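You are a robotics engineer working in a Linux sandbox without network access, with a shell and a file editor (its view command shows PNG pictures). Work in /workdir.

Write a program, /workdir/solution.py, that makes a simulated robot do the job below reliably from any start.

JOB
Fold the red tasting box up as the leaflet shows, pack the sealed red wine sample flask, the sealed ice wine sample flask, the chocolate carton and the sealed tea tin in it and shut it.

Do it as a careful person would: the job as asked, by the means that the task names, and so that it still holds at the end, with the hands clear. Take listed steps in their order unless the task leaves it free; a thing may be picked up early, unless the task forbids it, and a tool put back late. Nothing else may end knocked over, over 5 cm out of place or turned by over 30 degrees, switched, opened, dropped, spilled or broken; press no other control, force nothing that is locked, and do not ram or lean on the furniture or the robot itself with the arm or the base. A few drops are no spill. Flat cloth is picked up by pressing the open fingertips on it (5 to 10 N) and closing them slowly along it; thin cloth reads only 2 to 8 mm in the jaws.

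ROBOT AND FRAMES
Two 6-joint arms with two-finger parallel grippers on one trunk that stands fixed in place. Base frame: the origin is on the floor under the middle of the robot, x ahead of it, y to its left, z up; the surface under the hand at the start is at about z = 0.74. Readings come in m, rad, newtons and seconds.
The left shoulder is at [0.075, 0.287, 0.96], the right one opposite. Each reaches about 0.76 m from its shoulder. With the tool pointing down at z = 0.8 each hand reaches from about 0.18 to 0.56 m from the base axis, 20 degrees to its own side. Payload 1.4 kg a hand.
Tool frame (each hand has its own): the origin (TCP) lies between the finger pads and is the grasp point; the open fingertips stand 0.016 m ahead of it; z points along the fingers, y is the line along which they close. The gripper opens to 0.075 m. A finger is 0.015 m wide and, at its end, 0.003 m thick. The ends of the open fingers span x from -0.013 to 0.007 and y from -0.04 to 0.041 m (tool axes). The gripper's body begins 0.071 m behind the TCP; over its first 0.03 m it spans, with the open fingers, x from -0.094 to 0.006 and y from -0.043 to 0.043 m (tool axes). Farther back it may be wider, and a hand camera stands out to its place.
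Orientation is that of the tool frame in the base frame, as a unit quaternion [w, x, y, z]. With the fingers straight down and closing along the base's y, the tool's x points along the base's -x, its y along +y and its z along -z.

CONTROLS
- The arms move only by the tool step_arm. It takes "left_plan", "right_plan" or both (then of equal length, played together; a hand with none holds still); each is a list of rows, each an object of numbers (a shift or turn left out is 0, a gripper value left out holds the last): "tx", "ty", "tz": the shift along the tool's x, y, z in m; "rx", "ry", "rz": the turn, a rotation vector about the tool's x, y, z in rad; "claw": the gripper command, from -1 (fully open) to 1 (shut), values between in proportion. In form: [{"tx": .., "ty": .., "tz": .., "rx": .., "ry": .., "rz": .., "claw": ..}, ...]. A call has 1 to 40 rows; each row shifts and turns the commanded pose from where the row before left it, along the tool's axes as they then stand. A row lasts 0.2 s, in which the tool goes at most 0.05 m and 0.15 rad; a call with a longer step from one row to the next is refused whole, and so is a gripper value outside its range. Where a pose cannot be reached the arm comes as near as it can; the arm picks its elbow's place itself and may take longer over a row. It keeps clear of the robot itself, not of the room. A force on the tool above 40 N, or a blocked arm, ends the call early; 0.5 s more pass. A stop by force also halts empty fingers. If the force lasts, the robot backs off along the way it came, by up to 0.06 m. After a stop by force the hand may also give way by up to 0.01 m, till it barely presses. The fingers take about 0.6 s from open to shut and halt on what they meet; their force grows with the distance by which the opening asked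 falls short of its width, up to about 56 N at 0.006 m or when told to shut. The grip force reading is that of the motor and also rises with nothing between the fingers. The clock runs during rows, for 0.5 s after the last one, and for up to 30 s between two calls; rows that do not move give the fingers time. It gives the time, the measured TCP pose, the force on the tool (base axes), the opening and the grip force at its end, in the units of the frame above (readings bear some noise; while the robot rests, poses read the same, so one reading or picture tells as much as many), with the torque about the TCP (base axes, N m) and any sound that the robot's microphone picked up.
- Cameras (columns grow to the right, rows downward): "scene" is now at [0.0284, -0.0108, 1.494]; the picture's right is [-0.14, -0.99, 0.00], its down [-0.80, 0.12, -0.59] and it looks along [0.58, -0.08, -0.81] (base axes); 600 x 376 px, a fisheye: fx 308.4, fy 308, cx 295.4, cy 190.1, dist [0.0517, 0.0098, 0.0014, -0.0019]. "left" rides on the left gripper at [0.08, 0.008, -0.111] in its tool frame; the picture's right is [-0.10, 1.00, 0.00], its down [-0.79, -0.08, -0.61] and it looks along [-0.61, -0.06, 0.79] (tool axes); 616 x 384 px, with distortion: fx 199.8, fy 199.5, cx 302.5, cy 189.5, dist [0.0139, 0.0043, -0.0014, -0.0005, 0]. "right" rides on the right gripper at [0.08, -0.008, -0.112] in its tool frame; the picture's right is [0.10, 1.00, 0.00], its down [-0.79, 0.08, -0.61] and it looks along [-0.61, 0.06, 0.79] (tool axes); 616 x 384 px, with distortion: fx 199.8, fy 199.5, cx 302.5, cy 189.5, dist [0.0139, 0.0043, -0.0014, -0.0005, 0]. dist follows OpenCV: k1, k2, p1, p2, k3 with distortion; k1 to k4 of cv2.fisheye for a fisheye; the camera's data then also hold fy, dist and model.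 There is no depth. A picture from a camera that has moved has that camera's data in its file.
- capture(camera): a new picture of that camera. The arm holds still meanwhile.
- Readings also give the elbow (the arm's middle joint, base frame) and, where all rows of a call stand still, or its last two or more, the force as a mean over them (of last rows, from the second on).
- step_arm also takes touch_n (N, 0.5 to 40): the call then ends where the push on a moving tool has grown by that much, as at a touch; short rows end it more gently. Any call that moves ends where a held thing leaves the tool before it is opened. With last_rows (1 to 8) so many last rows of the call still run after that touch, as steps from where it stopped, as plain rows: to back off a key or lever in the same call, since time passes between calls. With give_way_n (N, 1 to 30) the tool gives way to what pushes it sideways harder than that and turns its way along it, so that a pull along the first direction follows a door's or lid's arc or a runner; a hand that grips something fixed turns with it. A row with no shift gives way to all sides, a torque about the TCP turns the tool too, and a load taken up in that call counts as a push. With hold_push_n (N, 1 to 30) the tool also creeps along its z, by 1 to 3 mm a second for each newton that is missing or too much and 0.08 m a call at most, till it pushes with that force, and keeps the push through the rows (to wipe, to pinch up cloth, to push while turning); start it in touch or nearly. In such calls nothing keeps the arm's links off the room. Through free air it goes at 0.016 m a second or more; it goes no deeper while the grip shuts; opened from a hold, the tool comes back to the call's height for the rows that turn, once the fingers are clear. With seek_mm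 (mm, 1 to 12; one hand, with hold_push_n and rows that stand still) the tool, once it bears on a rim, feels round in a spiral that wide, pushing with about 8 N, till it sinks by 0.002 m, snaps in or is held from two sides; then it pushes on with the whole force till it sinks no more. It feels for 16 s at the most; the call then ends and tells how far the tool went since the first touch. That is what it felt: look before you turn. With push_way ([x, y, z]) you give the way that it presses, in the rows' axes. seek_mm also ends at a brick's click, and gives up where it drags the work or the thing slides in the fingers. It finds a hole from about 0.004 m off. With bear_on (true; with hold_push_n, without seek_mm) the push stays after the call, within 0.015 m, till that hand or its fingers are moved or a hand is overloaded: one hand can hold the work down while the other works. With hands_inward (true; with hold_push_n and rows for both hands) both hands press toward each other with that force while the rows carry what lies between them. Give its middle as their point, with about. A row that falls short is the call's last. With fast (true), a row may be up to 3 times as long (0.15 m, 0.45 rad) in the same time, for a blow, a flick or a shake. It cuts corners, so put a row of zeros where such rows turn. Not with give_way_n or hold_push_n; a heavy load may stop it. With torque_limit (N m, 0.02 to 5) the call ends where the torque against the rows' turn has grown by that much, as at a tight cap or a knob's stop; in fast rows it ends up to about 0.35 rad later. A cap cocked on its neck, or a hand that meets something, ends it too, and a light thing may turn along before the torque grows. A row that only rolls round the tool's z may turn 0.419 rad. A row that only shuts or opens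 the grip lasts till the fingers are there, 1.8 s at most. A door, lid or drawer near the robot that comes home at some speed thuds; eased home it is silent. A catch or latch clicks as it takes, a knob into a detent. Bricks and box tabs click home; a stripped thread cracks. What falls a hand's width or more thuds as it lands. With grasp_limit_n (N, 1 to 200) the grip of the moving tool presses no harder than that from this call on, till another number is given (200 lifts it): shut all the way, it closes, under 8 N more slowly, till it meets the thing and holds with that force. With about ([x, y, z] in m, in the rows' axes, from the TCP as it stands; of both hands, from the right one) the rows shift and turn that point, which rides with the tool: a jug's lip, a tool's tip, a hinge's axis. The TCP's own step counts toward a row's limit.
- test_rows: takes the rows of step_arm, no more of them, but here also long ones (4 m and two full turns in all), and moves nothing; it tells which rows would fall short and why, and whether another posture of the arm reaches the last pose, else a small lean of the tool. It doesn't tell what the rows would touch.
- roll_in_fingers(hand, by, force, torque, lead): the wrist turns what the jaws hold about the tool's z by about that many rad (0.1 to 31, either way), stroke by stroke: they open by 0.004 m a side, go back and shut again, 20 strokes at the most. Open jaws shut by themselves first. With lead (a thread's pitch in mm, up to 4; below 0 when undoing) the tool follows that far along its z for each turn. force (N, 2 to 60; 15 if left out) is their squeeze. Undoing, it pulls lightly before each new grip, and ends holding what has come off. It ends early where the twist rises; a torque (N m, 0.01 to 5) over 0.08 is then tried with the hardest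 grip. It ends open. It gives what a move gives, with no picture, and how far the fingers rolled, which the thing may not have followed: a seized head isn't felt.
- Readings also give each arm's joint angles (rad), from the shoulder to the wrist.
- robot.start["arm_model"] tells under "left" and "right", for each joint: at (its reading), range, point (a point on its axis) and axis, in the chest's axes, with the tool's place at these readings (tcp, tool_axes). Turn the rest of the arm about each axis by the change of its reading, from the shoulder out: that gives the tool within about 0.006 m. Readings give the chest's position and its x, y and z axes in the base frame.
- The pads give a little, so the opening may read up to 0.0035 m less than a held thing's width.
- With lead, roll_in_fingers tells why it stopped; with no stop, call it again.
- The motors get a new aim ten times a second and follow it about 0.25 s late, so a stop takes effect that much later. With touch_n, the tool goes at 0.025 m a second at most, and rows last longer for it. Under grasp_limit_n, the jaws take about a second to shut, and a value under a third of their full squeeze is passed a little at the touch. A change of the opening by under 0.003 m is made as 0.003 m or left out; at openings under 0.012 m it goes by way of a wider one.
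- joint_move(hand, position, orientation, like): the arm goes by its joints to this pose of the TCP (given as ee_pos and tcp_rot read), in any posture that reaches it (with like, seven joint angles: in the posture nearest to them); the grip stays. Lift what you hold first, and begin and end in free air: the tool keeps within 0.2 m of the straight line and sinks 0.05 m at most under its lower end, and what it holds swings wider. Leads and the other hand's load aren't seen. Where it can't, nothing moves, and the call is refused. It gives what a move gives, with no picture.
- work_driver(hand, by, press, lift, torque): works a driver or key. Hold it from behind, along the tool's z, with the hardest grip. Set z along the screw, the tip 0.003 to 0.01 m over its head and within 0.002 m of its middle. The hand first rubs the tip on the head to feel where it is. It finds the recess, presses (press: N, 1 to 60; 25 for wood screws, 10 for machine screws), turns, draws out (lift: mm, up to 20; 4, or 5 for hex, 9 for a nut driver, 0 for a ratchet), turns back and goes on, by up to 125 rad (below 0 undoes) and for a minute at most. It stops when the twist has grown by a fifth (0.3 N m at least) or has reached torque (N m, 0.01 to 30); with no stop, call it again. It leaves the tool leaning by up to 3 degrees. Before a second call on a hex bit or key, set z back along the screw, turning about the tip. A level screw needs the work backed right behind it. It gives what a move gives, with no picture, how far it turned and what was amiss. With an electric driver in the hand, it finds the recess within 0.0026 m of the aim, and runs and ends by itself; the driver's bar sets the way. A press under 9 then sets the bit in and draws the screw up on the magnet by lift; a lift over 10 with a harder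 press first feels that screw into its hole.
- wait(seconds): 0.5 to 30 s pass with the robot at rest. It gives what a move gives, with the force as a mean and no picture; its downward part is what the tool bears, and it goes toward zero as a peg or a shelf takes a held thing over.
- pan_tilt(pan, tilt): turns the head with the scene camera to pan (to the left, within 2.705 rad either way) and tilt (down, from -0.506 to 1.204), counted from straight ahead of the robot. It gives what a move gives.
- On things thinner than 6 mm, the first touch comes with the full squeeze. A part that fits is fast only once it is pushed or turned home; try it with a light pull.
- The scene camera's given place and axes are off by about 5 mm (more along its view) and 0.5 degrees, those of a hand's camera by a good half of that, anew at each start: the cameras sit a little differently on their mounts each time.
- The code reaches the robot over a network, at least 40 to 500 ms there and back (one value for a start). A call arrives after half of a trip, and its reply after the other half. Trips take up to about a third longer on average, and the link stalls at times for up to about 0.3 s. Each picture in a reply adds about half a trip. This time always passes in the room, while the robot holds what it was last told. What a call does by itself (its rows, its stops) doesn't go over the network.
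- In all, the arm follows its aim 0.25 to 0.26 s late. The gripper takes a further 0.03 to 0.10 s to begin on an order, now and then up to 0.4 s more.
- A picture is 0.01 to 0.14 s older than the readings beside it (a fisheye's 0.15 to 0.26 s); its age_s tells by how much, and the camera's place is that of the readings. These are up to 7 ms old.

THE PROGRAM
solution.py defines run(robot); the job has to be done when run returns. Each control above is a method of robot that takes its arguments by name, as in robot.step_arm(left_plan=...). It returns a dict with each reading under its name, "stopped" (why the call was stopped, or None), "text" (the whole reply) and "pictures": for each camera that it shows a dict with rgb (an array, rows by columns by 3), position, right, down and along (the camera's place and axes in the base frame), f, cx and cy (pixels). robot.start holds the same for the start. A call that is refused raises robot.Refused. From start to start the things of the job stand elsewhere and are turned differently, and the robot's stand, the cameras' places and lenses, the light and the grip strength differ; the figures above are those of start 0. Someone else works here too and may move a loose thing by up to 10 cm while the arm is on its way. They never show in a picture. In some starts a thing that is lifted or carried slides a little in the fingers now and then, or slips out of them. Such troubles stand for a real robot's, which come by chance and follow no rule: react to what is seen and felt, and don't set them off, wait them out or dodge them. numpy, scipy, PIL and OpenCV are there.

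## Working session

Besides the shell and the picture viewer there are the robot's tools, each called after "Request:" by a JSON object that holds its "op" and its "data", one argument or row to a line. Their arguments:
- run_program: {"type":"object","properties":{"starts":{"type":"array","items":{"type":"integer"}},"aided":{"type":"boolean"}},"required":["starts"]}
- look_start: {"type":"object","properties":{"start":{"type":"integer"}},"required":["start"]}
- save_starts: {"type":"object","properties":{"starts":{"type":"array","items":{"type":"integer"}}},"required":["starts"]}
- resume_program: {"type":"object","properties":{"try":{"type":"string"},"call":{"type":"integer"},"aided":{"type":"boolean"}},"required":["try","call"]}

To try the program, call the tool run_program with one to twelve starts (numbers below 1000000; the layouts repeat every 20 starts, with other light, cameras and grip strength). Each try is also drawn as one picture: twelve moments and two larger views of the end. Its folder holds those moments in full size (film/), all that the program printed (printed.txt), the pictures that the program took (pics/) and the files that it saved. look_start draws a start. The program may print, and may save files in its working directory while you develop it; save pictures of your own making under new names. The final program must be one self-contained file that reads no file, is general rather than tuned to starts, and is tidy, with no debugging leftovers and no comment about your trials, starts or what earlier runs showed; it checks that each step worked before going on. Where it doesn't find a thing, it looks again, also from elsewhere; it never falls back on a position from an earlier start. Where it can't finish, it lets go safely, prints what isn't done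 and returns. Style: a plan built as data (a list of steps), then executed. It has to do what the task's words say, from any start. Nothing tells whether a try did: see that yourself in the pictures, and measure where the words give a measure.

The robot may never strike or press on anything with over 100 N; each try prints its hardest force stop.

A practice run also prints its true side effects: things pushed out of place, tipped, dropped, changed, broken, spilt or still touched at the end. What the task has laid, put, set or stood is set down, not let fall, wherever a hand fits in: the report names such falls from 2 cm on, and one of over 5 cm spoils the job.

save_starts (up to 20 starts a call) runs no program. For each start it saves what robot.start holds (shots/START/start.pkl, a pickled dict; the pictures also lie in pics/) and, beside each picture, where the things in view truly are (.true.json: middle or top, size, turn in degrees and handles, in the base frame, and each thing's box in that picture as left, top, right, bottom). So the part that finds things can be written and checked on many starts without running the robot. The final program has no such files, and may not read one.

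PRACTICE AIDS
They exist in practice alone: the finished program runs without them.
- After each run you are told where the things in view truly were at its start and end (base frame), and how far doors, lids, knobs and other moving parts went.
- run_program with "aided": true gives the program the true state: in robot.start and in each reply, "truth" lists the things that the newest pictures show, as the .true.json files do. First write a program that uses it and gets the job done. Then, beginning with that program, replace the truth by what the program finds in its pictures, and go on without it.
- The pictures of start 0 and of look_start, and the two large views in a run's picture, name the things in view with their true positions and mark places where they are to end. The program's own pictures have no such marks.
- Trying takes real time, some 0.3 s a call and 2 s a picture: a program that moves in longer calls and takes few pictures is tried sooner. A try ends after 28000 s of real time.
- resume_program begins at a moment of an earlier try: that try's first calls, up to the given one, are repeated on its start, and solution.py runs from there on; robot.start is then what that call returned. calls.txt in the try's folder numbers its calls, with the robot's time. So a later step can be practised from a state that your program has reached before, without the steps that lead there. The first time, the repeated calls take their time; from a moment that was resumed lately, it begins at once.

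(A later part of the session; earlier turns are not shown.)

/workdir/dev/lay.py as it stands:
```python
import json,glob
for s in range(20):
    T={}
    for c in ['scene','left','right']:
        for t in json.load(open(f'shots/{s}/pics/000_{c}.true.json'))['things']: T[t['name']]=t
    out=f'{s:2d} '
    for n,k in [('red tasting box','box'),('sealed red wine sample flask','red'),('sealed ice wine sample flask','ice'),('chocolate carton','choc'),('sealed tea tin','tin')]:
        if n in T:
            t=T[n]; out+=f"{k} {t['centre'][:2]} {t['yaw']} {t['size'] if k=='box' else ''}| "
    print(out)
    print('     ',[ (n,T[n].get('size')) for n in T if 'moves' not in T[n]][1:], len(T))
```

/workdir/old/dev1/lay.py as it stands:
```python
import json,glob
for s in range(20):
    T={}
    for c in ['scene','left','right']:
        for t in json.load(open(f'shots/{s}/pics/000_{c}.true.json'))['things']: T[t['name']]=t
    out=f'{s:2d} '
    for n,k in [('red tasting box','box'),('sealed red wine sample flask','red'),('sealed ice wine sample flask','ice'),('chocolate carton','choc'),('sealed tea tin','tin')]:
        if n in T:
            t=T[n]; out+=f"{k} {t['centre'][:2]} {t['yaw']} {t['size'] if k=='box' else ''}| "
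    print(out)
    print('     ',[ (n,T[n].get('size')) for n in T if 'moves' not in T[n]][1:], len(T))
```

Request:
{"op": "run_program", "data": {
  "starts": [3],
  "aided": true
}}

```text
start 3: the program ran to its end; ended at 27 s after 26 calls; force stops 0; side effects: none; picture: runs/003_start3/film.png
truly, at the start (base frame, m): red tasting box middle [0.403, -0.071, 0.741], turned -90.0 degrees; sealed red wine sample flask middle [0.303, 0.128, 0.75], turned -93.0 degrees; red tasting box inside top [0.404, -0.071, 0.742], turned -90.0 degrees; sealed ice wine sample flask middle [0.475, 0.111, 0.75], turned -92.0 degrees; chocolate carton middle [0.332, -0.296, 0.75], turned -80.0 degrees; sealed tea tin middle [0.489, -0.336, 0.751], turned 147.0 degrees; red tasting box left front ear middle [0.311, 0.06, 0.741], turned to -0.0 degrees (shut 90.0, open 0.0); red tasting box right side middle [0.403, -0.203, 0.741], turned to 0.0 degrees (shut 90.0, open 0.0); red tasting box right front ear middle [0.312, -0.203, 0.741], turned to -0.0 degrees (shut 90.0, open 0.0); red tasting box left side middle [0.403, 0.061, 0.741], turned to 0.0 degrees (shut 90.0, open 0.0); red tasting box right back ear middle [0.493, -0.203, 0.741], turned to 0.0 degrees (shut 90.0, open 0.0); red tasting box front wall middle [0.312, -0.071, 0.741], turned to -0.0 degrees (shut 90.0, open 0.0); red tasting box wall top middle [0.284, -0.072, 0.741], turned to -0.0 degrees (shut 90.0, open 0.0); red tasting box left back ear middle [0.492, 0.061, 0.741], turned to 0.0 degrees (shut 90.0, open 0.0); red tasting box inner wall middle [0.256, -0.072, 0.741], turned to -0.0 degrees (shut 90.0, open 0.0); red tasting box back wall middle [0.494, -0.071, 0.741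], turned to -0.0 degrees (shut 90.0, open 0.0)
truly, at the end (base frame, m): red tasting box middle [0.403, -0.071, 0.741], turned -90.0 degrees; sealed red wine sample flask middle [0.303, 0.128, 0.75], turned -93.0 degrees; red tasting box inside top [0.404, -0.071, 0.742], turned -90.0 degrees; sealed ice wine sample flask middle [0.475, 0.111, 0.75], turned -92.0 degrees; chocolate carton middle [0.332, -0.296, 0.75], turned -80.0 degrees; sealed tea tin middle [0.489, -0.336, 0.751], turned 147.0 degrees; red tasting box back wall middle [0.494, -0.071, 0.741], turned to -0.0 degrees (shut 90.0, open 0.0); red tasting box front wall middle [0.312, -0.071, 0.741], turned to -0.0 degrees (shut 90.0, open 0.0); red tasting box left side middle [0.403, 0.061, 0.741], turned to 0.0 degrees (shut 90.0, open 0.0); red tasting box wall top middle [0.284, -0.072, 0.741], turned to -0.0 degrees (shut 90.0, open 0.0); red tasting box left back ear middle [0.492, 0.061, 0.741], turned to 0.0 degrees (shut 90.0, open 0.0); red tasting box left front ear middle [0.311, 0.06, 0.741], turned to -0.0 degrees (shut 90.0, open 0.0); red tasting box inner wall middle [0.256, -0.072, 0.741], turned to -0.0 degrees (shut 90.0, open 0.0); red tasting box right side middle [0.403, -0.203, 0.741], turned to 0.0 degrees (shut 90.0, open 0.0); red tasting box right back ear middle [0.493, -0.203, 0.741], turned to 0.0 degrees (shut 90.0, open 0.0); red tasting box right front ear middle [0.312, -0.203, 0.741], turned to -0.0 degrees (shut 90.0, open 0.0)
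truly, parts that move: red tasting box left front ear turns from 90 (shut) to 0 (open) degrees: -0 at the start, -0 to -0 on the way, -0 at the end; red tasting box right side turns from 90 (shut) to 0 (open) degrees: 0 at the start, 0 to 0 on the way, 0 at the end; red tasting box right front ear turns from 90 (shut) to 0 (open) degrees: -0 at the start, -0 to -0 on the way, -0 at the end; red tasting box left side turns from 90 (shut) to 0 (open) degrees: 0 at the start, 0 to 0 on the way, 0 at the end; red tasting box right back ear turns from 90 (shut) to 0 (open) degrees: 0 at the start, 0 to 0 on the way, 0 at the end; red tasting box front wall turns from 90 (shut) to 0 (open) degrees: -0 at the start, -0 to -0 on the way, -0 at the end; red tasting box wall top turns from 90 (shut) to 0 (open) degrees: -0 at the start, -0 to -0 on the way, -0 at the end; red tasting box left back ear turns from 90 (shut) to 0 (open) degrees: 0 at the start, 0 to 0 on the way, 0 at the end
, "tilt": 0, "foot_top_z": [0.74, 0.761]}, {"name": "chocolate carton", "centre": [0.332, -0.296, 0.75], "size": [0.045, 0.085, 0.02], "yaw": -80.0, "tilt": 0, "foot_top_z": [0.74, 0.76]}, {"name": "sealed tea tin", "centre": [0.489, -0.336, 0.751], "size": [0.05, 0.05, 0.022], "yaw": 147.0, "tilt": 0, "foot_top_z": [0.74, 0.762]}, {"name": "red tasting box front wall", "centre": [0.312, -0.071, 0.741], "moves": "turns", "axis": [0.0, 1.0, 0.0], "pivot": [0.338, -0.071, 0.741], "now": -0.0, "shut_open": [90.0, 0.0]}, {"name": "red tasting box back wall", "centre": [0.494, -0.071, 0.741], "moves": "turns", "axis": [0.0, -1.0, 0.0], "pivot": [0.468, -0.071, 0.741], "now": -0.0, "shut_open": [90.0, 0.0]}, {"name": "red tasting box left side", "centre": [0.403, 0.061, 0.741], "moves": "turns", "axis":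 [1.0, 0.0, 0.0], "pivot": [0.403, 0.035, 0.741], "now": 0.0, "shut_open": [90.0, 0.0]}, {"name": "red tasting box wall top", "centre": [0.284, -0.072, 0.741], "moves": "turns", "axis": [0.0, 1.0, 0.0], "pivot": [0.286, -0.072, 0.741], "now": -0.0, "shut_open": [90.0, 0.0]}, {"name": "red tasting box left back ear", "centre": [0.492, 0.061, 0.741], "handles": [[0.514, 0.05, 0.741]], "moves": "turns", "axis": [0.0, -1.0, 0.0], "pivot": [0.465, 0.062, 0.741], "now": 0.0, "shut_open": [90.0, 0.0]}, {"name": "red tasting box left front ear", "centre": [0.311, 0.06, 0.741], "handles": [[0.288, 0.05, 0.741]], "moves": "turns", "axis": [0.0, 1.0, 0.0], "pivot": [0.34, 0.061, 0.741], "now": -0.0, "shut_open": [90.0, 0.0]}, {"name": "red tasting box inner wall", "centre": [0.256, -0.072, 0.741], "handles": [[0.238, -0.072, 0.741]], "moves": "turns", "axis": [0.0, 1.0, 0.0], "pivot": [0.282, -0.072, 0.741], "now": -0.0, "shut_open": [90.0, 0.0]}, {"name": "red tasting box right side", "centre": [0.403, -0.203, 0.741], "moves": "turns", "axis": [-1.0, 0.0, 0.0], "pivot": [0.403, -0.177, 0.741], "now": 0.0, "shut_open": [90.0, 0.0]}, {"name": "red tasting box right back ear", "centre": [0.493, -0.203, 0.741], "handles": [[0.515, -0.198, 0.741]], "moves": "turns", "axis": [0.0, -1.0, 0.0], "pivot": [0.466, -0.203, 0.741], "now": 0.0, "shut_open": [90.0, 0.0]}, {"name": "red tasting box right front ear", "centre": [0.312, -0.203, 0.741], "handles": [[0.289, -0.199, 0.741]], "moves": "turns", "axis": [0.0, 1.0, 0.0], "pivot": [0.341, -0.204, 0.741], "now": -0.0, "shut_open": [90.0, 0.0]}]
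right cmd [ 0.35 -0.07  0.82] got [0.4053, -0.0521, 0.7637] [  0.23 -27.07   0.  ] None []
```

```bash
cd /workdir; ls -R runs/003_start3 | head -80; cut -c1-400 runs/003_start3/printed.txt; cat runs/003_start3/calls.txt | cut -c1-200
```

```text
runs/003_start3:
calls.txt
film
film.png
log.pkl
pics
printed.txt
solution.py

runs/003_start3/film:
00_0s.png
01_6s.png
02_6s.png
03_6s.png
04_6s.png
05_11s.png
06_11s.png
07_17s.png
08_17s.png
09_24s.png
10_24s.png
11_27s.png

runs/003_start3/pics:
000_left.json
000_left.png
000_right.json
000_right.png
000_scene.json
000_scene.png
005_scene.json
005_scene.png
007_right.json
007_right.png
010_right.json
010_right.png
012_right.json
012_right.png
014_right.json
014_right.png
016_right.json
016_right.png
020_right.json
020_right.png
022_right.json
022_right.png
024_right.json
024_right.png
027_right.json
027_right.png
030_right.json
030_right.png
left cmd [0.25 0.5  1.05] got [0.2607, 0.4337, 1.0344] [-0.92  0.   -0.23] None []
time: 2.6
left_ee_pos: [0.2607, 0.4337, 1.0344]
left_tcp_rot: [0.0, -0.002, 1.0, 0.008]
left_contact_force: [-0.7, 0.0, -1.1]
left_wrist_torque: [0.0, -0.03, 0.02]
left_gripper_width: 0.0751
left_finger_force: 0.2
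left_joint angles: [-0.494, 0.038, 0.0, 1.569, 1.527, 1.583, -0.49]
left_elbow: [0.086, 0.3139, 1.2241]
left hand out of reach, approached as far as the arm can: row 10 (row 10: joint 4 at its end (1 is at the shoulder); short by 0.031 m and 0.0 rad)
right_ee_pos: [0.3665, -0.2601, 0.9502]
right_tcp_rot: [-0.001, 0.0, 1.0, 0.004]
right_contact_force: [-0.5, -0.2, -0.3]
right_wrist_torque: [-0.05, -0.02, -0.01]
right_gripper_width: 0.0751
right_finger_force: 0.0
right_joint angles: [0.11, 0.314, 0.0, 1.58, 1.25, 1.564, 0.11]
right_elbow: [0.1611, -0.289, 1.2111]
left joints allow a turn about the tool's z of: [1.222, -2.443]
chest position: [0.0001, 0.0001, 0.96]
chest axes: [[1.0, 0.0, 0.0], [0.0, 1.0, 0.0], [0.0, 0.0, 1.0]]
head pan, tilt: [-0.325, 1.168]
['stopped', 'text', 'time', 'left_ee_pos', 'left_tcp_rot', 'left_contact_force', 'left_wrist_torque', 'left_gripper_width', 'left_finger_force', 'left_joint angles', 'left_elbow', 'left hand out of reach, approached as far as the arm can', 'right_ee_pos', 'right_tcp_rot', 'right_contact_force', 'right_wrist_torque', 'right_gripper_width', 'right_finger_force', 'right_joint angles', 'right_elbow', 
right cmd [ 0.25 -0.5   1.05] got [0.2683, -0.4612, 1.0324] [ 0.23 -0.34  0.23] None []
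time: 6.0
left_ee_pos: [0.2609, 0.4337, 1.0345]
left_tcp_rot: [0.0, -0.002, 1.0, 0.008]
left_contact_force: [0.6, 0.4, -0.9]
left_wrist_torque: [0.03, -0.03, -0.01]
left_gripper_width: 0.0751
left_finger_force: 0.1
left_joint angles: [-0.492, 0.038, 0.0, 1.569, 1.527, 1.583, -0.49]
left_elbow: [0.0869, 0.314, 1.224]
right_ee_pos: [0.2684, -0.4613, 1.0325]
right_tcp_rot: [0.003, 0.002, 1.0, -0.003]
right_contact_force: [-0.9, 0.4, -0.5]
right_wrist_torque: [-0.01, -0.02, 0.01]
right_gripper_width: 0.0751
right_finger_force: 0.0
right_joint angles: [-0.569, 0.117, 0.0, 1.491, 1.527, 1.573, -0.564]
right_elbow: [0.1029, -0.3269, 1.2221]
chest position: [0.0001, 0.0001, 0.96]
chest axes: [[1.0, 0.0, 0.0], [0.0, 1.0, 0.0], [0.0, 0.0, 1.0]]
head pan, tilt: [-0.002, 1.0]
taken
[{"name": "red tasting box", "centre": [0.403, -0.071, 0.741], "size": [0.212, 0.129, 0.002], "yaw": -90.0, "tilt": 0, "foot_top_z": [0.74, 0.742]}, {"name": "sealed red wine sample flask", "centre": [0.303, 0.128, 0.75], "size": [0.04, 0.096, 0.021], "yaw": -93.0, "tilt": 0, "foot_top_z": [0.74, 0.761]}, {"name": "red tasting box inside", "top": [0.404, -0.071, 0.742], "size": [0.186, 0.096], "ya
right cmd [ 0.55 -0.05  1.  ] got [0.5702, -0.0129, 0.9786] [ 0.09  0.2  -0.07] None []
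right cmd [0.66 0.05 0.98] got [0.6567, 0.0692, 0.9668] [-0.32 -0.3  -0.06] None []
right cmd [ 0.66 -0.1   0.98] got [0.6581, -0.0833, 0.9637] [ 0.25  0.11 -0.04] None []
right cmd [ 0.66 -0.1   0.9 ] got [0.657, -0.0835, 0.8885] [ 0.38 -0.05  0.15] None []
right cmd [0.66 0.05 0.9 ] got [0.6547, 0.0685, 0.8868] [-0.13 -0.05 -0.19] None []
right cmd [ 0.55 -0.05  1.  ] got [0.5485, -0.028, 0.9859] [ 0.07 -0.3   0.09] None []
right cmd [ 0.55 -0.05  0.9 ] got [0.5477, -0.0301, 0.9246] [  0.12 -27.29  -0.46] None []
right cmd [ 0.45 -0.07  0.9 ] got [0.4592, -0.0512, 0.8759] [  0.   -26.6   -0.23] None []
right cmd [ 0.35 -0.07  0.9 ] got [0.3701, -0.0525, 0.8343] [  0.   -26.6   -0.23] None []
right cmd [ 0.35 -0.07  0.82] got [0.4042, -0.0523, 0.7644] [  0.12 -27.07  -0.12] None []
[{"name": "red tasting box", "centre": [0.403, -0.071, 0.741], "size": [0.212, 0.129, 0.002], "yaw": -90.0, "tilt": 0, "foot_top_z": [0.74, 0.742]}, {"name": "sealed red wine sample flask", "centre": [0.303, 0.128, 0.75], "size": [0.04, 0.096, 0.021], "yaw": -93.0, "tilt": 0, "foot_top_z": [0.74, 0.761]}, {"name": "red tasting box inside", "top": [0.404, -0.071, 0.742], "size": [0.186, 0.096], "ya
right cmd [ 0.35 -0.07  0.82] got [0.4053, -0.0521, 0.7637] [  0.23 -27.07   0.  ] None []
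1 2.6 s step_arm
2 4.6 s step_arm
3 6.0 s pan_tilt
4 6.1 s capture
5 9.6 s step_arm
6 9.7 s capture
7 11.2 s step_arm
8 11.3 s capture
9 12.8 s step_arm
10 12.9 s capture
11 14.0 s step_arm
12 14.1 s capture
13 15.6 s step_arm
14 15.7 s capture
15 17.4 s step_arm
16 19.4 s step_arm
17 19.5 s capture
18 20.8 s step_arm
19 20.9 s capture
20 22.2 s step_arm
21 22.3 s capture
22 23.6 s step_arm
23 23.7 s capture
24 25.0 s step_arm
25 26.6 s wait
26 26.7 s capture
```

View /workdir/runs/003_start3/film.png

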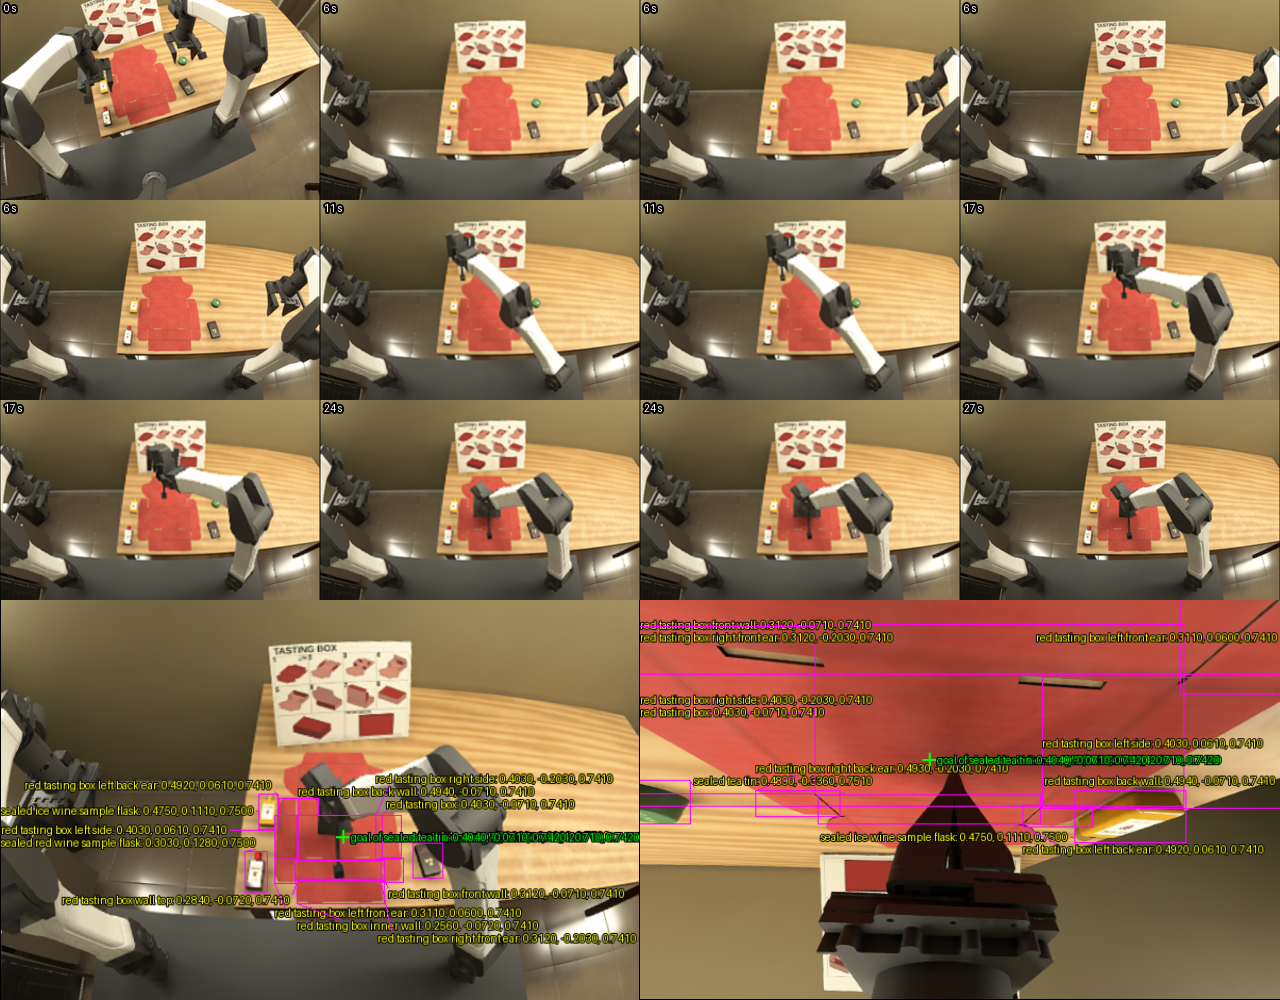

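```bash
cd /workdir && python3 -c "
import cv2,numpy as np
ims=[cv2.imread(f'runs/003_start3/pics/{n}_right.png')[::-1,::-1] for n in ['007','010','012','014','016','020']]
W=np.vstack([np.hstack(ims[i:i+2]) for i in (0,2,4)])
cv2.imwrite('view/a.jpg',cv2.resize(W,None,fx=1.3,fy=1.3,interpolation=cv2.INTER_CUBIC))
"
```

```text
(no output)
```

View /workdir/view/a.jpg

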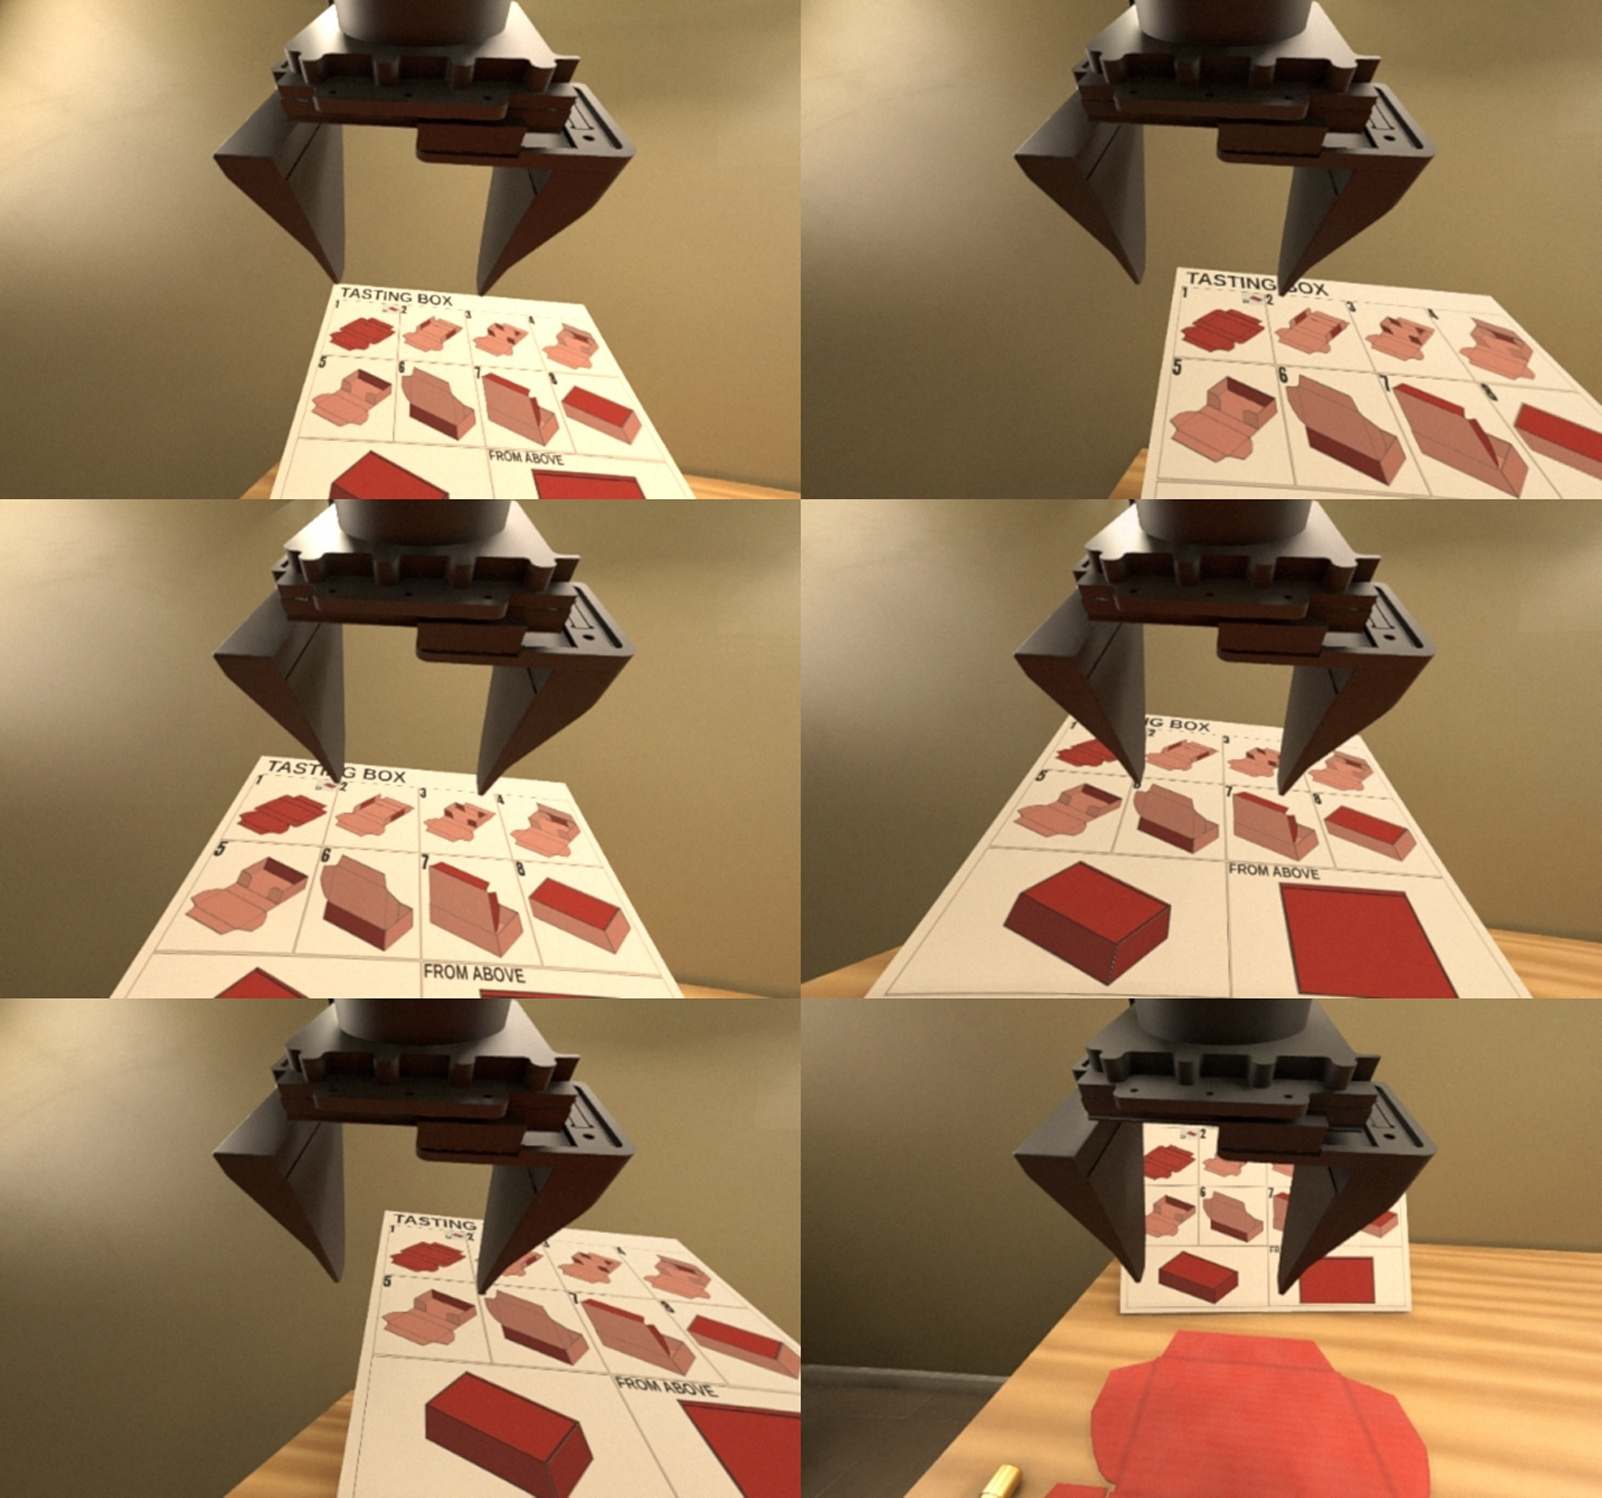

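```bash
cd /workdir
cat > dev/base.py <<'E'
import numpy as np, json, pickle, cv2, time
from scipy.spatial.transform import Rotation as Rot
def Rq(q): return Rot.from_quat([q[1],q[2],q[3],q[0]]).as_matrix()
def qR(R):
    q=Rot.from_matrix(R).as_quat(); return [float(q[3]),float(q[0]),float(q[1]),float(q[2])]
def rv(R): return Rot.from_matrix(R).as_rotvec()
def Rv(v): return cv2.Rodrigues(np.asarray(v,float))[0]
def Rx(a): return Rv([np.radians(a),0,0])
def Ry(a): return Rv([0,np.radians(a),0])
def Rz(a): return Rv([0,0,np.radians(a)])
DOWN=np.diag([-1.,1,-1])
J=[0,1,3,4,5,6]
class Chain:
    def __init__(s,st,h):
        m=st['arm_model'][h]; c=np.array(st['chest position'])
        s.at=np.array(m['at'])[J]; s.lim=np.array(m['range'])[J]
        s.pt=np.array(m['point'])[J]+c; s.ax=np.array(m['axis'])[J]; s.ax/=np.linalg.norm(s.ax,axis=1)[:,None]
        s.p=np.array(m['tcp'])+c; s.R=Rot.from_matrix(np.array(m['tool_axes']).T).as_matrix()
    def fk(s,q,full=False):
        R=np.eye(3);t=np.zeros(3);P=[];A=[]
        for i in range(6):
            P.append(R@s.pt[i]+t);A.append(R@s.ax[i])
            Ri=Rv(s.ax[i]*(q[i]-s.at[i])); t=t+R@(s.pt[i]-Ri@s.pt[i]); R=R@Ri
        p=R@s.p+t
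        if full: return p,R@s.R,np.array(P),np.array(A)
        return p,R@s.R
    def jac(s,q):
        p,R,P,A=s.fk(q,True); return p,R,np.vstack([np.cross(A,p-P).T,A.T])
    def ik(s,p,R,q):
        q=np.array(q,float)
        for _ in range(60):
            p0,R0,Jm=s.jac(q); e=np.r_[p-p0,0.2*rv(R@R0.T)]; Jm[3:]*=0.2
            if np.abs(e).max()<1e-5: break
            d=Jm.T@np.linalg.solve(Jm@Jm.T+1e-5*np.eye(6),e); q+=d*min(1,0.4/np.abs(d).max())
        return q,np.linalg.norm(e),min((q-s.lim[:,0]).min(),(s.lim[:,1]-q).min())
def rows(p0,R0,p1,R1,claw=None,step=0.04,turn=0.13,n=None):
    r=rv(R0.T@R1)
    n=n or int(max(1,np.ceil(np.linalg.norm(p1-p0)/step),np.ceil(np.linalg.norm(r)/turn)))
    out=[];R=R0.copy();r=r/n
    for i in range(n):
        t=R.T@((p1-p0)/n)
        d=dict(tx=t[0],ty=t[1],tz=t[2],rx=r[0],ry=r[1],rz=r[2])
        if claw is not None: d['claw']=claw
        out.append({k:float(v) for k,v in d.items()}); R=R@Rv(r)
    return out
def project(c,P):
    P=np.asarray(P,float); X=(P-c['position'])@np.array([c['right'],c['down'],c['along']]).T
    d=c['dist']
    if c['model']=='fisheye':
        r=np.hypot(X[...,0],X[...,1])+1e-12; th=np.arctan2(r,X[...,2]); t2=th*th
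        s=th*(1+t2*(d[0]+t2*(d[1]+t2*(d[2]+t2*d[3]))))/r; x,y=X[...,0]*s,X[...,1]*s
    else:
        z=np.maximum(X[...,2],1e-4); a,b=X[...,0]/z,X[...,1]/z; r2=a*a+b*b; k=1+r2*(d[0]+r2*(d[1]+r2*d[4]))
        x=a*k+2*d[2]*a*b+d[3]*(r2+2*a*a); y=b*k+d[2]*(r2+2*b*b)+2*d[3]*a*b
    return np.stack([c['f']*x+c['cx'],c['fy']*y+c['cy']],-1)
E
cat > dev/e1.py <<'E'
def run(robot):
    st=robot.start
    cmd={h:(np.array(st[h+'_ee_pos']),Rq(st[h+'_tcp_rot'])) for h in ('left','right')}
    ch={h:Chain(st,h) for h in cmd}
    log=[(st,dict(cmd),'start')]
    out=open('out.txt','w')
    def go(h,p,R,claw=None,tag='',**kw):
        p=np.array(p,float)
        q,e,m=ch[h].ik(p,R,np.array(log[-1][0].get(h+'_joint angles',st[h+'_joint angles']))[J])
        if e>1e-3 or m<0.03: print('skip',h,p,q.round(2),file=out); return
        r=robot.step_arm(**{h+'_plan':rows(*cmd[h],p,R,claw)},**kw)
        cmd[h]=(p,R)
        print(h,tag,p.round(4),'err',((np.array(r[h+'_ee_pos'])-p)*1000).round(1),np.degrees(rv(R.T@Rq(r[h+'_tcp_rot']))).round(2),r[h+'_contact_force'],r['stopped'],[(k,r[k]) for k in r if k not in st and 'allow' not in k],file=out)
        if any('out of reach' in k for k in r): cmd[h]=(np.array(r[h+'_ee_pos']),Rq(r[h+'_tcp_rot']))
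        log.append((r,dict(cmd),tag))
        return r
    def cap(c):
        r=robot.capture(camera=c); log[-1][0]['pictures'][c]=r['pictures'][c]; return r
    go('left',[0.27,0.45,0.98],DOWN)
    go('right',[0.27,-0.45,0.98],DOWN)
    robot.pan_tilt(pan=-0.1,tilt=1.05); print(list(cap('scene')),file=out)
    go('right',[0.62,-0.05,0.96],Ry(-95)@DOWN); cap('right')
    go('right',[0.66,-0.05,1.0],Ry(-95)@DOWN); cap('right')
    go('right',[0.58,-0.07,0.9],Ry(-10)@DOWN); cap('right')
    for p,a in (([0.6,-0.07,0.84],-10),([0.55,-0.07,0.84],5),([0.5,-0.07,0.84],15),([0.42,-0.07,0.84],25),([0.35,-0.07,0.84],25),([0.4,-0.07,0.84],0)):
        go('right',p,Ry(a)@DOWN); r=cap('right')
    go('right',[0.4,-0.07,0.80],DOWN,1)
    for i in range(1,9): go('right',[0.4+i*0.001,-0.07,0.80],DOWN,tag='creep')
    for i in range(1,9): go('right',[0.408-i*0.001,-0.07,0.80],DOWN,tag='creep')
    for z in np.arange(0.77,0.735,-0.003): go('right',[0.4,-0.07,z],DOWN,tag='press')
    for i in range(3): go('right',[0.4,-0.07,z],DOWN,tag='hold')
    cap('right')
    go('right',[0.4,-0.07,0.85],DOWN)
    # look at the right gripper with the left camera
    Rl=Rz(-90)@Ry(-100)@DOWN
    go('left',[0.35,0.15,0.95],Rz(-45)@Ry(-50)@DOWN)
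    go('left',[0.4,0.02,0.92],Rz(-80)@Ry(-100)@DOWN); cap('left')
    go('right',[0.4,-0.07,0.85],DOWN,-1); go('right',[0.4,-0.07,0.85],DOWN,-1); cap('left')
    go('right',[0.4,-0.1,0.85],Rz(90)@DOWN,-1); cap('left')
    go('right',[0.4,-0.1,0.85],Rz(90)@DOWN,1); cap('left');cap('scene')
    pickle.dump(log,open('log.pkl','wb'))
E
cat dev/base.py dev/e1.py > solution.py
python3 - <<'E'
import sys; sys.path.insert(0,'/workdir/dev')
from base import *
st=pickle.load(open('/workdir/shots/3/start.pkl','rb'))
log=pickle.load(open('/workdir/runs/003_start3/log.pkl','rb'))
c=Chain(st,'right')
for r in log:
    if 'right_ee_pos' in r:
        p,R=c.fk(np.array(r['right_joint angles'])[J]); print(((p-r['right_ee_pos'])*1000).round(1),np.degrees(rv(R.T@Rq(r['right_tcp_rot']))).round(2))
for h in ('left','right'):
  for s in (0,3):
    c=Chain(pickle.load(open(f'/workdir/shots/{s}/start.pkl','rb')),h)
    p,R,P,A=c.fk([0,0,np.pi/2,0,np.pi/2,0],True); print(p.round(4),R.round(3).tolist(),P.round(4).tolist(),A.round(2).tolist())
E
```

```text
[-0.3 -0.  -0.1] [-0.09 -0.07 -0.  ]
[0.1 0.1 0.2] [ 0.01 -0.04 -0.  ]
[-0.2 -0.   0.1] [ 0.03 -0.1  -0.06]
[0.2 0.3 0.5] [ 0.07  0.   -0.04]
[0.1 0.6 0.8] [ 0.07  0.11 -0.12]
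[-0.   0.6 -0.5] [-0.   -0.06  0.04]
[ 0.3 -0.3  0.3] [-0.05  0.13  0.08]
[ 0.2 -0.1 -0.1] [-0.01  0.07  0.04]
[0.4 0.2 0.4] [ 0.    0.1  -0.17]
[-0.3  0.5  0.1] [ 0.03 -0.07  0.02]
[1.1 0.2 0.6] [0.04 0.16 0.01]
[ 0.1  0.2 -0.1] [ 0.03  0.02 -0.03]
[0.3 0.6 0.2] [-0.02  0.   -0.12]
[-0.  -0.5  0. ] [-0.06  0.03 -0.12]
[0.5653 0.3    1.2402] [[0.0, -0.0, 1.0], [-0.0, 1.0, 0.0], [-1.0, -0.0, 0.0]] [[0.06, 0.3, 0.9191], [0.08, 0.2999, 0.96], [0.08, 0.3, 1.224], [0.325, 0.2999, 1.2841], [0.399, 0.2999, 1.3236], [0.4343, 0.3, 1.2841]] [[0.0, 0.0, -1.0], [0.0, 1.0, 0.0], [0.0, 1.0, 0.0], [0.0, 1.0, 0.0], [-0.0, 0.0, 1.0], [-1.0, -0.0, -0.0]]
[0.5654 0.3001 1.24  ] [[0.0, -0.0, 1.0], [0.0, 1.0, 0.0], [-1.0, 0.0, 0.0]] [[0.0601, 0.3001, 0.9191], [0.0801, 0.3, 0.96], [0.0801, 0.3001, 1.224], [0.3251, 0.3001, 1.284], [0.3991, 0.3001, 1.3235], [0.4344, 0.3001, 1.284]] [[0.0, 0.0, -1.0], [0.0, 1.0, 0.0], [0.0, 1.0, 0.0], [0.0, 1.0, 0.0], [-0.0, 0.0, 1.0], [-1.0, -0.0, -0.0]]
[ 0.5653 -0.3     1.2399] [[-0.0, 0.0, 1.0], [-0.0, 1.0, -0.0], [-1.0, -0.0, -0.0]] [[0.06, -0.3, 0.9191], [0.08, -0.3, 0.96], [0.08, -0.3, 1.224], [0.325, -0.2999, 1.284], [0.399, -0.3, 1.3234], [0.4343, -0.3, 1.2839]] [[0.0, 0.0, 1.0], [-0.0, 1.0, 0.0], [-0.0, 1.0, 0.0], [-0.0, 1.0, 0.0], [-0.0, -0.0, -1.0], [1.0, -0.0, -0.0]]
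[ 0.5654 -0.2999  1.24  ] [[-0.0, 0.0, 1.0], [-0.0, 1.0, -0.0], [-1.0, -0.0, -0.0]] [[0.0601, -0.2999, 0.9191], [0.0801, -0.2999, 0.96], [0.0801, -0.2999, 1.224], [0.3251, -0.2999, 1.284], [0.3992, -0.2999, 1.3235], [0.4344, -0.2999, 1.284]] [[0.0, 0.0, 1.0], [0.0, 1.0, 0.0], [0.0, 1.0, -0.0], [0.0, 1.0, -0.0], [0.0, -0.0, -1.0], [1.0, -0.0, -0.0]]
```

Request:
{"op": "run_program", "data": {
  "starts": [3],
  "aided": true
}}

```text
start 3: the program ran to its end; ended at 55 s after 61 calls; force stops 0; side effects: none; picture: runs/004_start3/film.png
truly, at the start (base frame, m): red tasting box middle [0.403, -0.071, 0.741], turned -90.0 degrees; sealed red wine sample flask middle [0.303, 0.128, 0.75], turned -93.0 degrees; red tasting box inside top [0.404, -0.071, 0.742], turned -90.0 degrees; sealed ice wine sample flask middle [0.475, 0.111, 0.75], turned -92.0 degrees; chocolate carton middle [0.332, -0.296, 0.75], turned -80.0 degrees; sealed tea tin middle [0.489, -0.336, 0.751], turned 147.0 degrees; red tasting box left front ear middle [0.311, 0.06, 0.741], turned to -0.0 degrees (shut 90.0, open 0.0); red tasting box right side middle [0.403, -0.203, 0.741], turned to 0.0 degrees (shut 90.0, open 0.0); red tasting box right front ear middle [0.312, -0.203, 0.741], turned to -0.0 degrees (shut 90.0, open 0.0); red tasting box left side middle [0.403, 0.061, 0.741], turned to 0.0 degrees (shut 90.0, open 0.0); red tasting box right back ear middle [0.493, -0.203, 0.741], turned to 0.0 degrees (shut 90.0, open 0.0); red tasting box front wall middle [0.312, -0.071, 0.741], turned to -0.0 degrees (shut 90.0, open 0.0); red tasting box wall top middle [0.284, -0.072, 0.741], turned to -0.0 degrees (shut 90.0, open 0.0); red tasting box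 left back ear middle [0.492, 0.061, 0.741], turned to 0.0 degrees (shut 90.0, open 0.0); red tasting box inner wall middle [0.256, -0.072, 0.741], turned to -0.0 degrees (shut 90.0, open 0.0); red tasting box back wall middle [0.494, -0.071, 0.741], turned to -0.0 degrees (shut 90.0, open 0.0)
truly, at the end (base frame, m): red tasting box middle [0.403, -0.071, 0.741], turned -90.0 degrees; sealed red wine sample flask middle [0.303, 0.128, 0.75], turned -93.0 degrees; red tasting box inside top [0.404, -0.071, 0.742], turned -90.0 degrees; sealed ice wine sample flask middle [0.475, 0.111, 0.75], turned -92.0 degrees; chocolate carton middle [0.332, -0.296, 0.75], turned -80.0 degrees; sealed tea tin middle [0.489, -0.336, 0.751], turned 147.0 degrees; red tasting box front wall middle [0.312, -0.071, 0.741], turned to 0.0 degrees (shut 90.0, open 0.0); red tasting box right side middle [0.403, -0.203, 0.741], turned to 0.0 degrees (shut 90.0, open 0.0); red tasting box back wall middle [0.494, -0.071, 0.741], turned to 0.0 degrees (shut 90.0, open 0.0); red tasting box wall top middle [0.284, -0.071, 0.741], turned to -0.0 degrees (shut 90.0, open 0.0); red tasting box right front ear middle [0.312, -0.203, 0.741], turned to -0.0 degrees (shut 90.0, open 0.0); red tasting box right back ear middle [0.493, -0.203, 0.741], turned to 0.0 degrees (shut 90.0, open 0.0); red tasting box inner wall middle [0.256, -0.072, 0.741], turned to -0.0 degrees (shut 90.0, open 0.0); red tasting box left side middle [0.403, 0.061, 0.741], turned to 0.0 degrees (shut 90.0, open 0.0); red tasting box lid middle [0.581, -0.07, 0.741], turned to -0.0 degrees (shut 90.0, open 0.0); red tasting box left front ear middle [0.311, 0.06, 0.741], turned to -0.0 degrees (shut 90.0, open 0.0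)
truly, parts that move: red tasting box left front ear turns from 90 (shut) to 0 (open) degrees: -0 at the start, -0 to -0 on the way, -0 at the end; red tasting box right side turns from 90 (shut) to 0 (open) degrees: 0 at the start, 0 to 0 on the way, 0 at the end; red tasting box right front ear turns from 90 (shut) to 0 (open) degrees: -0 at the start, -0 to -0 on the way, -0 at the end; red tasting box left side turns from 90 (shut) to 0 (open) degrees: 0 at the start, 0 to 0 on the way, 0 at the end; red tasting box right back ear turns from 90 (shut) to 0 (open) degrees: 0 at the start, 0 to 0 on the way, 0 at the end; red tasting box front wall turns from 90 (shut) to 0 (open) degrees: -0 at the start, -0 to -0 on the way, 0 at the end; red tasting box wall top turns from 90 (shut) to 0 (open) degrees: -0 at the start, -0 to -0 on the way, -0 at the end; red tasting box left back ear turns from 90 (shut) to 0 (open) degrees: 0 at the start, 0 to 0 on the way, 0 at the end
```

```bash
cd /workdir; cut -c1-260 runs/004_start3/out.txt; ls runs/004_start3/pics | grep png | tr '\n' ' '; cat > dev/mont.py <<'E'
import sys,cv2,numpy as np
# mont.py cols scale files...
cols=int(sys.argv[1]);sc=float(sys.argv[2]);ims=[]
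for f in sys.argv[3:]:
    im=cv2.imread(f)
    if 'right.png' in f or 'left.png' in f: im=im[::-1,::-1]
    im=cv2.resize(im,(int(616*sc),int(384*sc)),interpolation=cv2.INTER_CUBIC if sc>1 else cv2.INTER_AREA).copy()
    cv2.putText(im,f.split('/')[-1][:-4],(3,14),0,0.5,(255,255,0),1); ims.append(im)
while len(ims)%cols: ims.append(ims[0]*0)
cv2.imwrite('/workdir/view/a.jpg',np.vstack([np.hstack(ims[i:i+cols]) for i in range(0,len(ims),cols)]),[1,90])
E
python3 dev/mont.py 3 0.9 $(ls runs/004_start3/pics/*.png | tail -n +4)
```

```text
left  [0.27 0.45 0.98] err [-3.9 -0.6  1.6] [-0.8   0.   -0.23] [-1.4, -0.8, -1.6] None []
right  [ 0.27 -0.45  0.98] err [-1.  -1.3 -0.3] [-0.11  0.23  0.34] [0.0, 0.4, -0.7] None []
['stopped', 'text', 'taken', 'truth', 'pictures']
right  [ 0.62 -0.05  0.96] err [ 1.6 -2.2 -1.5] [-0.01  0.06 -0.16] [-4.5, -2.7, 0.9] None []
right  [ 0.66 -0.05  1.  ] err [-1.5  0.5  0.4] [ 0.08 -0.27 -0.08] [-3.7, -1.5, 0.3] None []
skip right [ 0.58 -0.07  0.9 ] [0.41 1.27 0.18 1.51 1.64 0.4 ]
skip right [ 0.6  -0.07  0.84] [0.39 1.41 0.12 1.44 1.64 0.39]
skip right [ 0.55 -0.07  0.84] [0.4  1.36 0.25 1.55 1.54 0.4 ]
skip right [ 0.5  -0.07  0.84] [0.41 1.31 0.41 1.66 1.47 0.4 ]
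skip right [ 0.42 -0.07  0.84] [ 0.45  1.6  -0.13  2.06  1.38  0.42]
right  [ 0.35 -0.07  0.84] err [2.6 0.6 0.3] [ 0.31 -0.4   0.19] [1.9, 1.5, -0.9] None []
right  [ 0.4  -0.07  0.84] err [ 0.6 -2.  -2. ] [ 0.34  0.23 -0.11] [1.5, 1.1, -0.5] None []
right  [ 0.4  -0.07  0.8 ] err [ 1.4 -1.6  2. ] [-0.11 -0.34 -0.11] [0.1, 0.3, 0.4] None []
right creep [ 0.401 -0.07   0.8  ] err [ 1.4 -2.8  0.9] [-0.11 -0.34  0.11] [-2.3, -1.8, 1.3] None []
right creep [ 0.402 -0.07   0.8  ] err [ 1.5 -1.5  1.6] [-0.11 -0.34  0.  ] [-2.4, -0.9, 0.3] None []
right creep [ 0.403 -0.07   0.8  ] err [ 1.4 -0.7  0.5] [-0.11 -0.34  0.  ] [-3.3, -1.3, 0.4] None []
right creep [ 0.404 -0.07   0.8  ] err [ 0.7 -0.6  0.7] [-0.11 -0.34  0.  ] [-2.0, -0.9, -0.1] None []
right creep [ 0.405 -0.07   0.8  ] err [ 0.7 -1.   0.2] [-0.11 -0.34  0.11] [-1.8, -0.2, -0.8] None []
right creep [ 0.406 -0.07   0.8  ] err [-0.4 -0.1 -0.1] [-0.11 -0.34 -0.11] [0.0, 0.0, -1.6] None []
right creep [ 0.407 -0.07   0.8  ] err [-0.1 -0.3  0.1] [-0.11 -0.34  0.  ] [-1.5, -0.9, -0.1] None []
right creep [ 0.408 -0.07   0.8  ] err [ 0.2 -0.4  0.1] [-0.11 -0.34  0.  ] [-3.6, -1.8, 0.8] None []
right creep [ 0.407 -0.07   0.8  ] err [1.4 0.  0.4] [-0.23 -0.46  0.  ] [0.4, -1.4, 0.2] None []
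right creep [ 0.406 -0.07   0.8  ] err [ 2.4 -0.1  0.4] [-0.11 -0.46  0.  ] [-0.6, 0.2, -0.8] None []
right creep [ 0.405 -0.07   0.8  ] err [ 1.2 -0.6 -0.8] [ 0.   -0.11  0.  ] [0.7, 1.3, -0.4] None []
right creep [ 0.404 -0.07   0.8  ] err [-0.8 -2.  -3.1] [ 0.34  0.34 -0.11] [-2.2, 0.1, 0.0] None []
right creep [ 0.403 -0.07   0.8  ] err [-1.  -2.1 -3.7] [ 0.34  0.34 -0.11] [1.9, 1.2, -0.6] None []
right creep [ 0.402 -0.07   0.8  ] err [-0.7 -2.1 -3.9] [ 0.34  0.46 -0.11] [1.9, -0.2, -1.0] None []
right creep [ 0.401 -0.07   0.8  ] err [-0.1 -2.8 -3.6] [ 0.34  0.34 -0.11] [0.2, 0.8, -0.2] None []
right creep [ 0.4  -0.07  0.8 ] err [ 0.  -3.  -4.3] [ 0.34  0.34 -0.11] [2.8, 1.8, -0.3] None []
right press [ 0.4  -0.07  0.77] err [3.  0.7 2. ] [-0.23 -0.46 -0.11] [0.1, -0.2, 0.4] None []
right press [ 0.4   -0.07   0.767] err [2.4 0.  1.7] [-0.11 -0.34 -0.11] [-0.5, -0.7, 0.1] None []
right press [ 0.4   -0.07   0.764] err [ 2.2 -0.1  2.2] [-0.11 -0.34 -0.11] [0.1, 0.0, 1.2] None []
right press [ 0.4   -0.07   0.761] err [ 1.9 -0.2  3.5] [-0.11 -0.34 -0.11] [0.4, -0.2, 0.8] None []
right press [ 0.4   -0.07   0.758] err [ 1.8 -0.7  3.2] [-0.23 -0.34 -0.11] [0.2, -0.2, 0.6] None []
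right press [ 0.4   -0.07   0.755] err [ 1.4 -0.1  2.9] [-0.23 -0.34 -0.11] [2.5, 1.4, 1.1] None []
right press [ 0.4   -0.07   0.752] err [ 1.6 -0.5  5.6] [-0.11 -0.34 -0.11] [-0.4, 0.0, 3.0] None []
right press [ 0.4   -0.07   0.749] err [ 1.8 -0.6  8.8] [-0.11 -0.34 -0.11] [-1.2, -1.1, 3.4] None []
right press [ 0.4   -0.07   0.746] err [ 2.6 -1.3 11.6] [-0.11 -0.34  0.  ] [-1.8, -1.3, 5.9] None []
right press [ 0.4   -0.07   0.743] err [ 1.8 -0.4 14.5] [-0.11 -0.34 -0.11] [-1.9, -1.9, 6.5] None []
right press [ 0.4  -0.07  0.74] err [ 1.8 -0.5 17.4] [-0.11 -0.34 -0.11] [-2.7, -2.1, 7.6] None []
right press [ 0.4   -0.07   0.737] err [ 2.3 -0.9 20.5] [-0.11 -0.34  0.  ] [1.6, 0.7, 7.6] None []
right hold [ 0.4   -0.07   0.737] err [ 2.  -0.7 20.3] [-0.11 -0.34 -0.11] [-0.8, -0.6, 9.3] None [('left_mean force', [-0.48, -0.31, -0.49]), ('right_mean force', [-1.35, -1.37, 9.05])]
right hold [ 0.4   -0.07   0.737] err [ 2.  -0.7 20.3] [-0.11 -0.34 -0.11] [-1.1, -1.8, 8.5] None [('left_mean force', [-0.57, -0.28, -0.17]), ('right_mean force', [-1.49, -1.69, 8.89])]
right hold [ 0.4   -0.07   0.737] err [ 2.  -0.7 20.3] [-0.11 -0.34 -0.11] [-1.6, -1.7, 9.0] None [('left_mean force', [-0.54, -0.43, -0.28]), ('right_mean force', [-1.47, -0.92, 8.71])]
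right  [ 0.4  -0.07  0.85] err [ 1.  -0.6 -1.5] [ 0.   -0.11 -0.11] [1.8, 1.6, -0.3] None []
left  [0.35 0.15 0.95] err [1.9 1.  0.7] [-0.26 -0.11  0.04] [0.4, -0.5, 2.0] None []
skip left [0.4  0.02 0.92] [ 0.34  0.74  2.39 -1.91  0.54  0.3 ]
right  [ 0.4  -0.07  0.85] err [0.8 0.1 0.9] [0.11 0.11 0.  ] [-0.7, -0.6, 0.4] None [('left_mean force', [-0.05, 0.42, 0.41]), ('right_mean force', [-2.16, -1.54, -0.03])]
right  [ 0.4  -0.07  0.85] err [0.9 0.2 1. ] [0.11 0.   0.  ] [-0.2, -0.7, -0.9] None [('left_mean force', [0.15, 0.52, 0.65]), ('right_mean force', [-0.6, -0.65, -0.48])]
right  [ 0.4  -0.1   0.85] err [ 0.1 -1.9 -2.2] [-0.41  0.57  0.32] [-2.1, -0.8, -0.9] None []
right  [ 0.4  -0.1   0.85] err [ 0.1 -1.7 -2.3] [-0.24  0.4   0.4 ] [-0.6, -0.9, -1.0] None [('left_mean force', [-0.22, 0.2, 0.26]), ('right_mean force', [0.25, -0.23, -0.37])]
000_left.png 000_right.png 000_scene.png 005_scene.png 007_right.png 009_right.png 010_right.png 012_right.png 013_right.png 014_right.png 015_right.png 017_right.png 020_right.png 057_right.png 061_left.png 064_left.png 067_left.png 069_left.png 070_scene.png 
```

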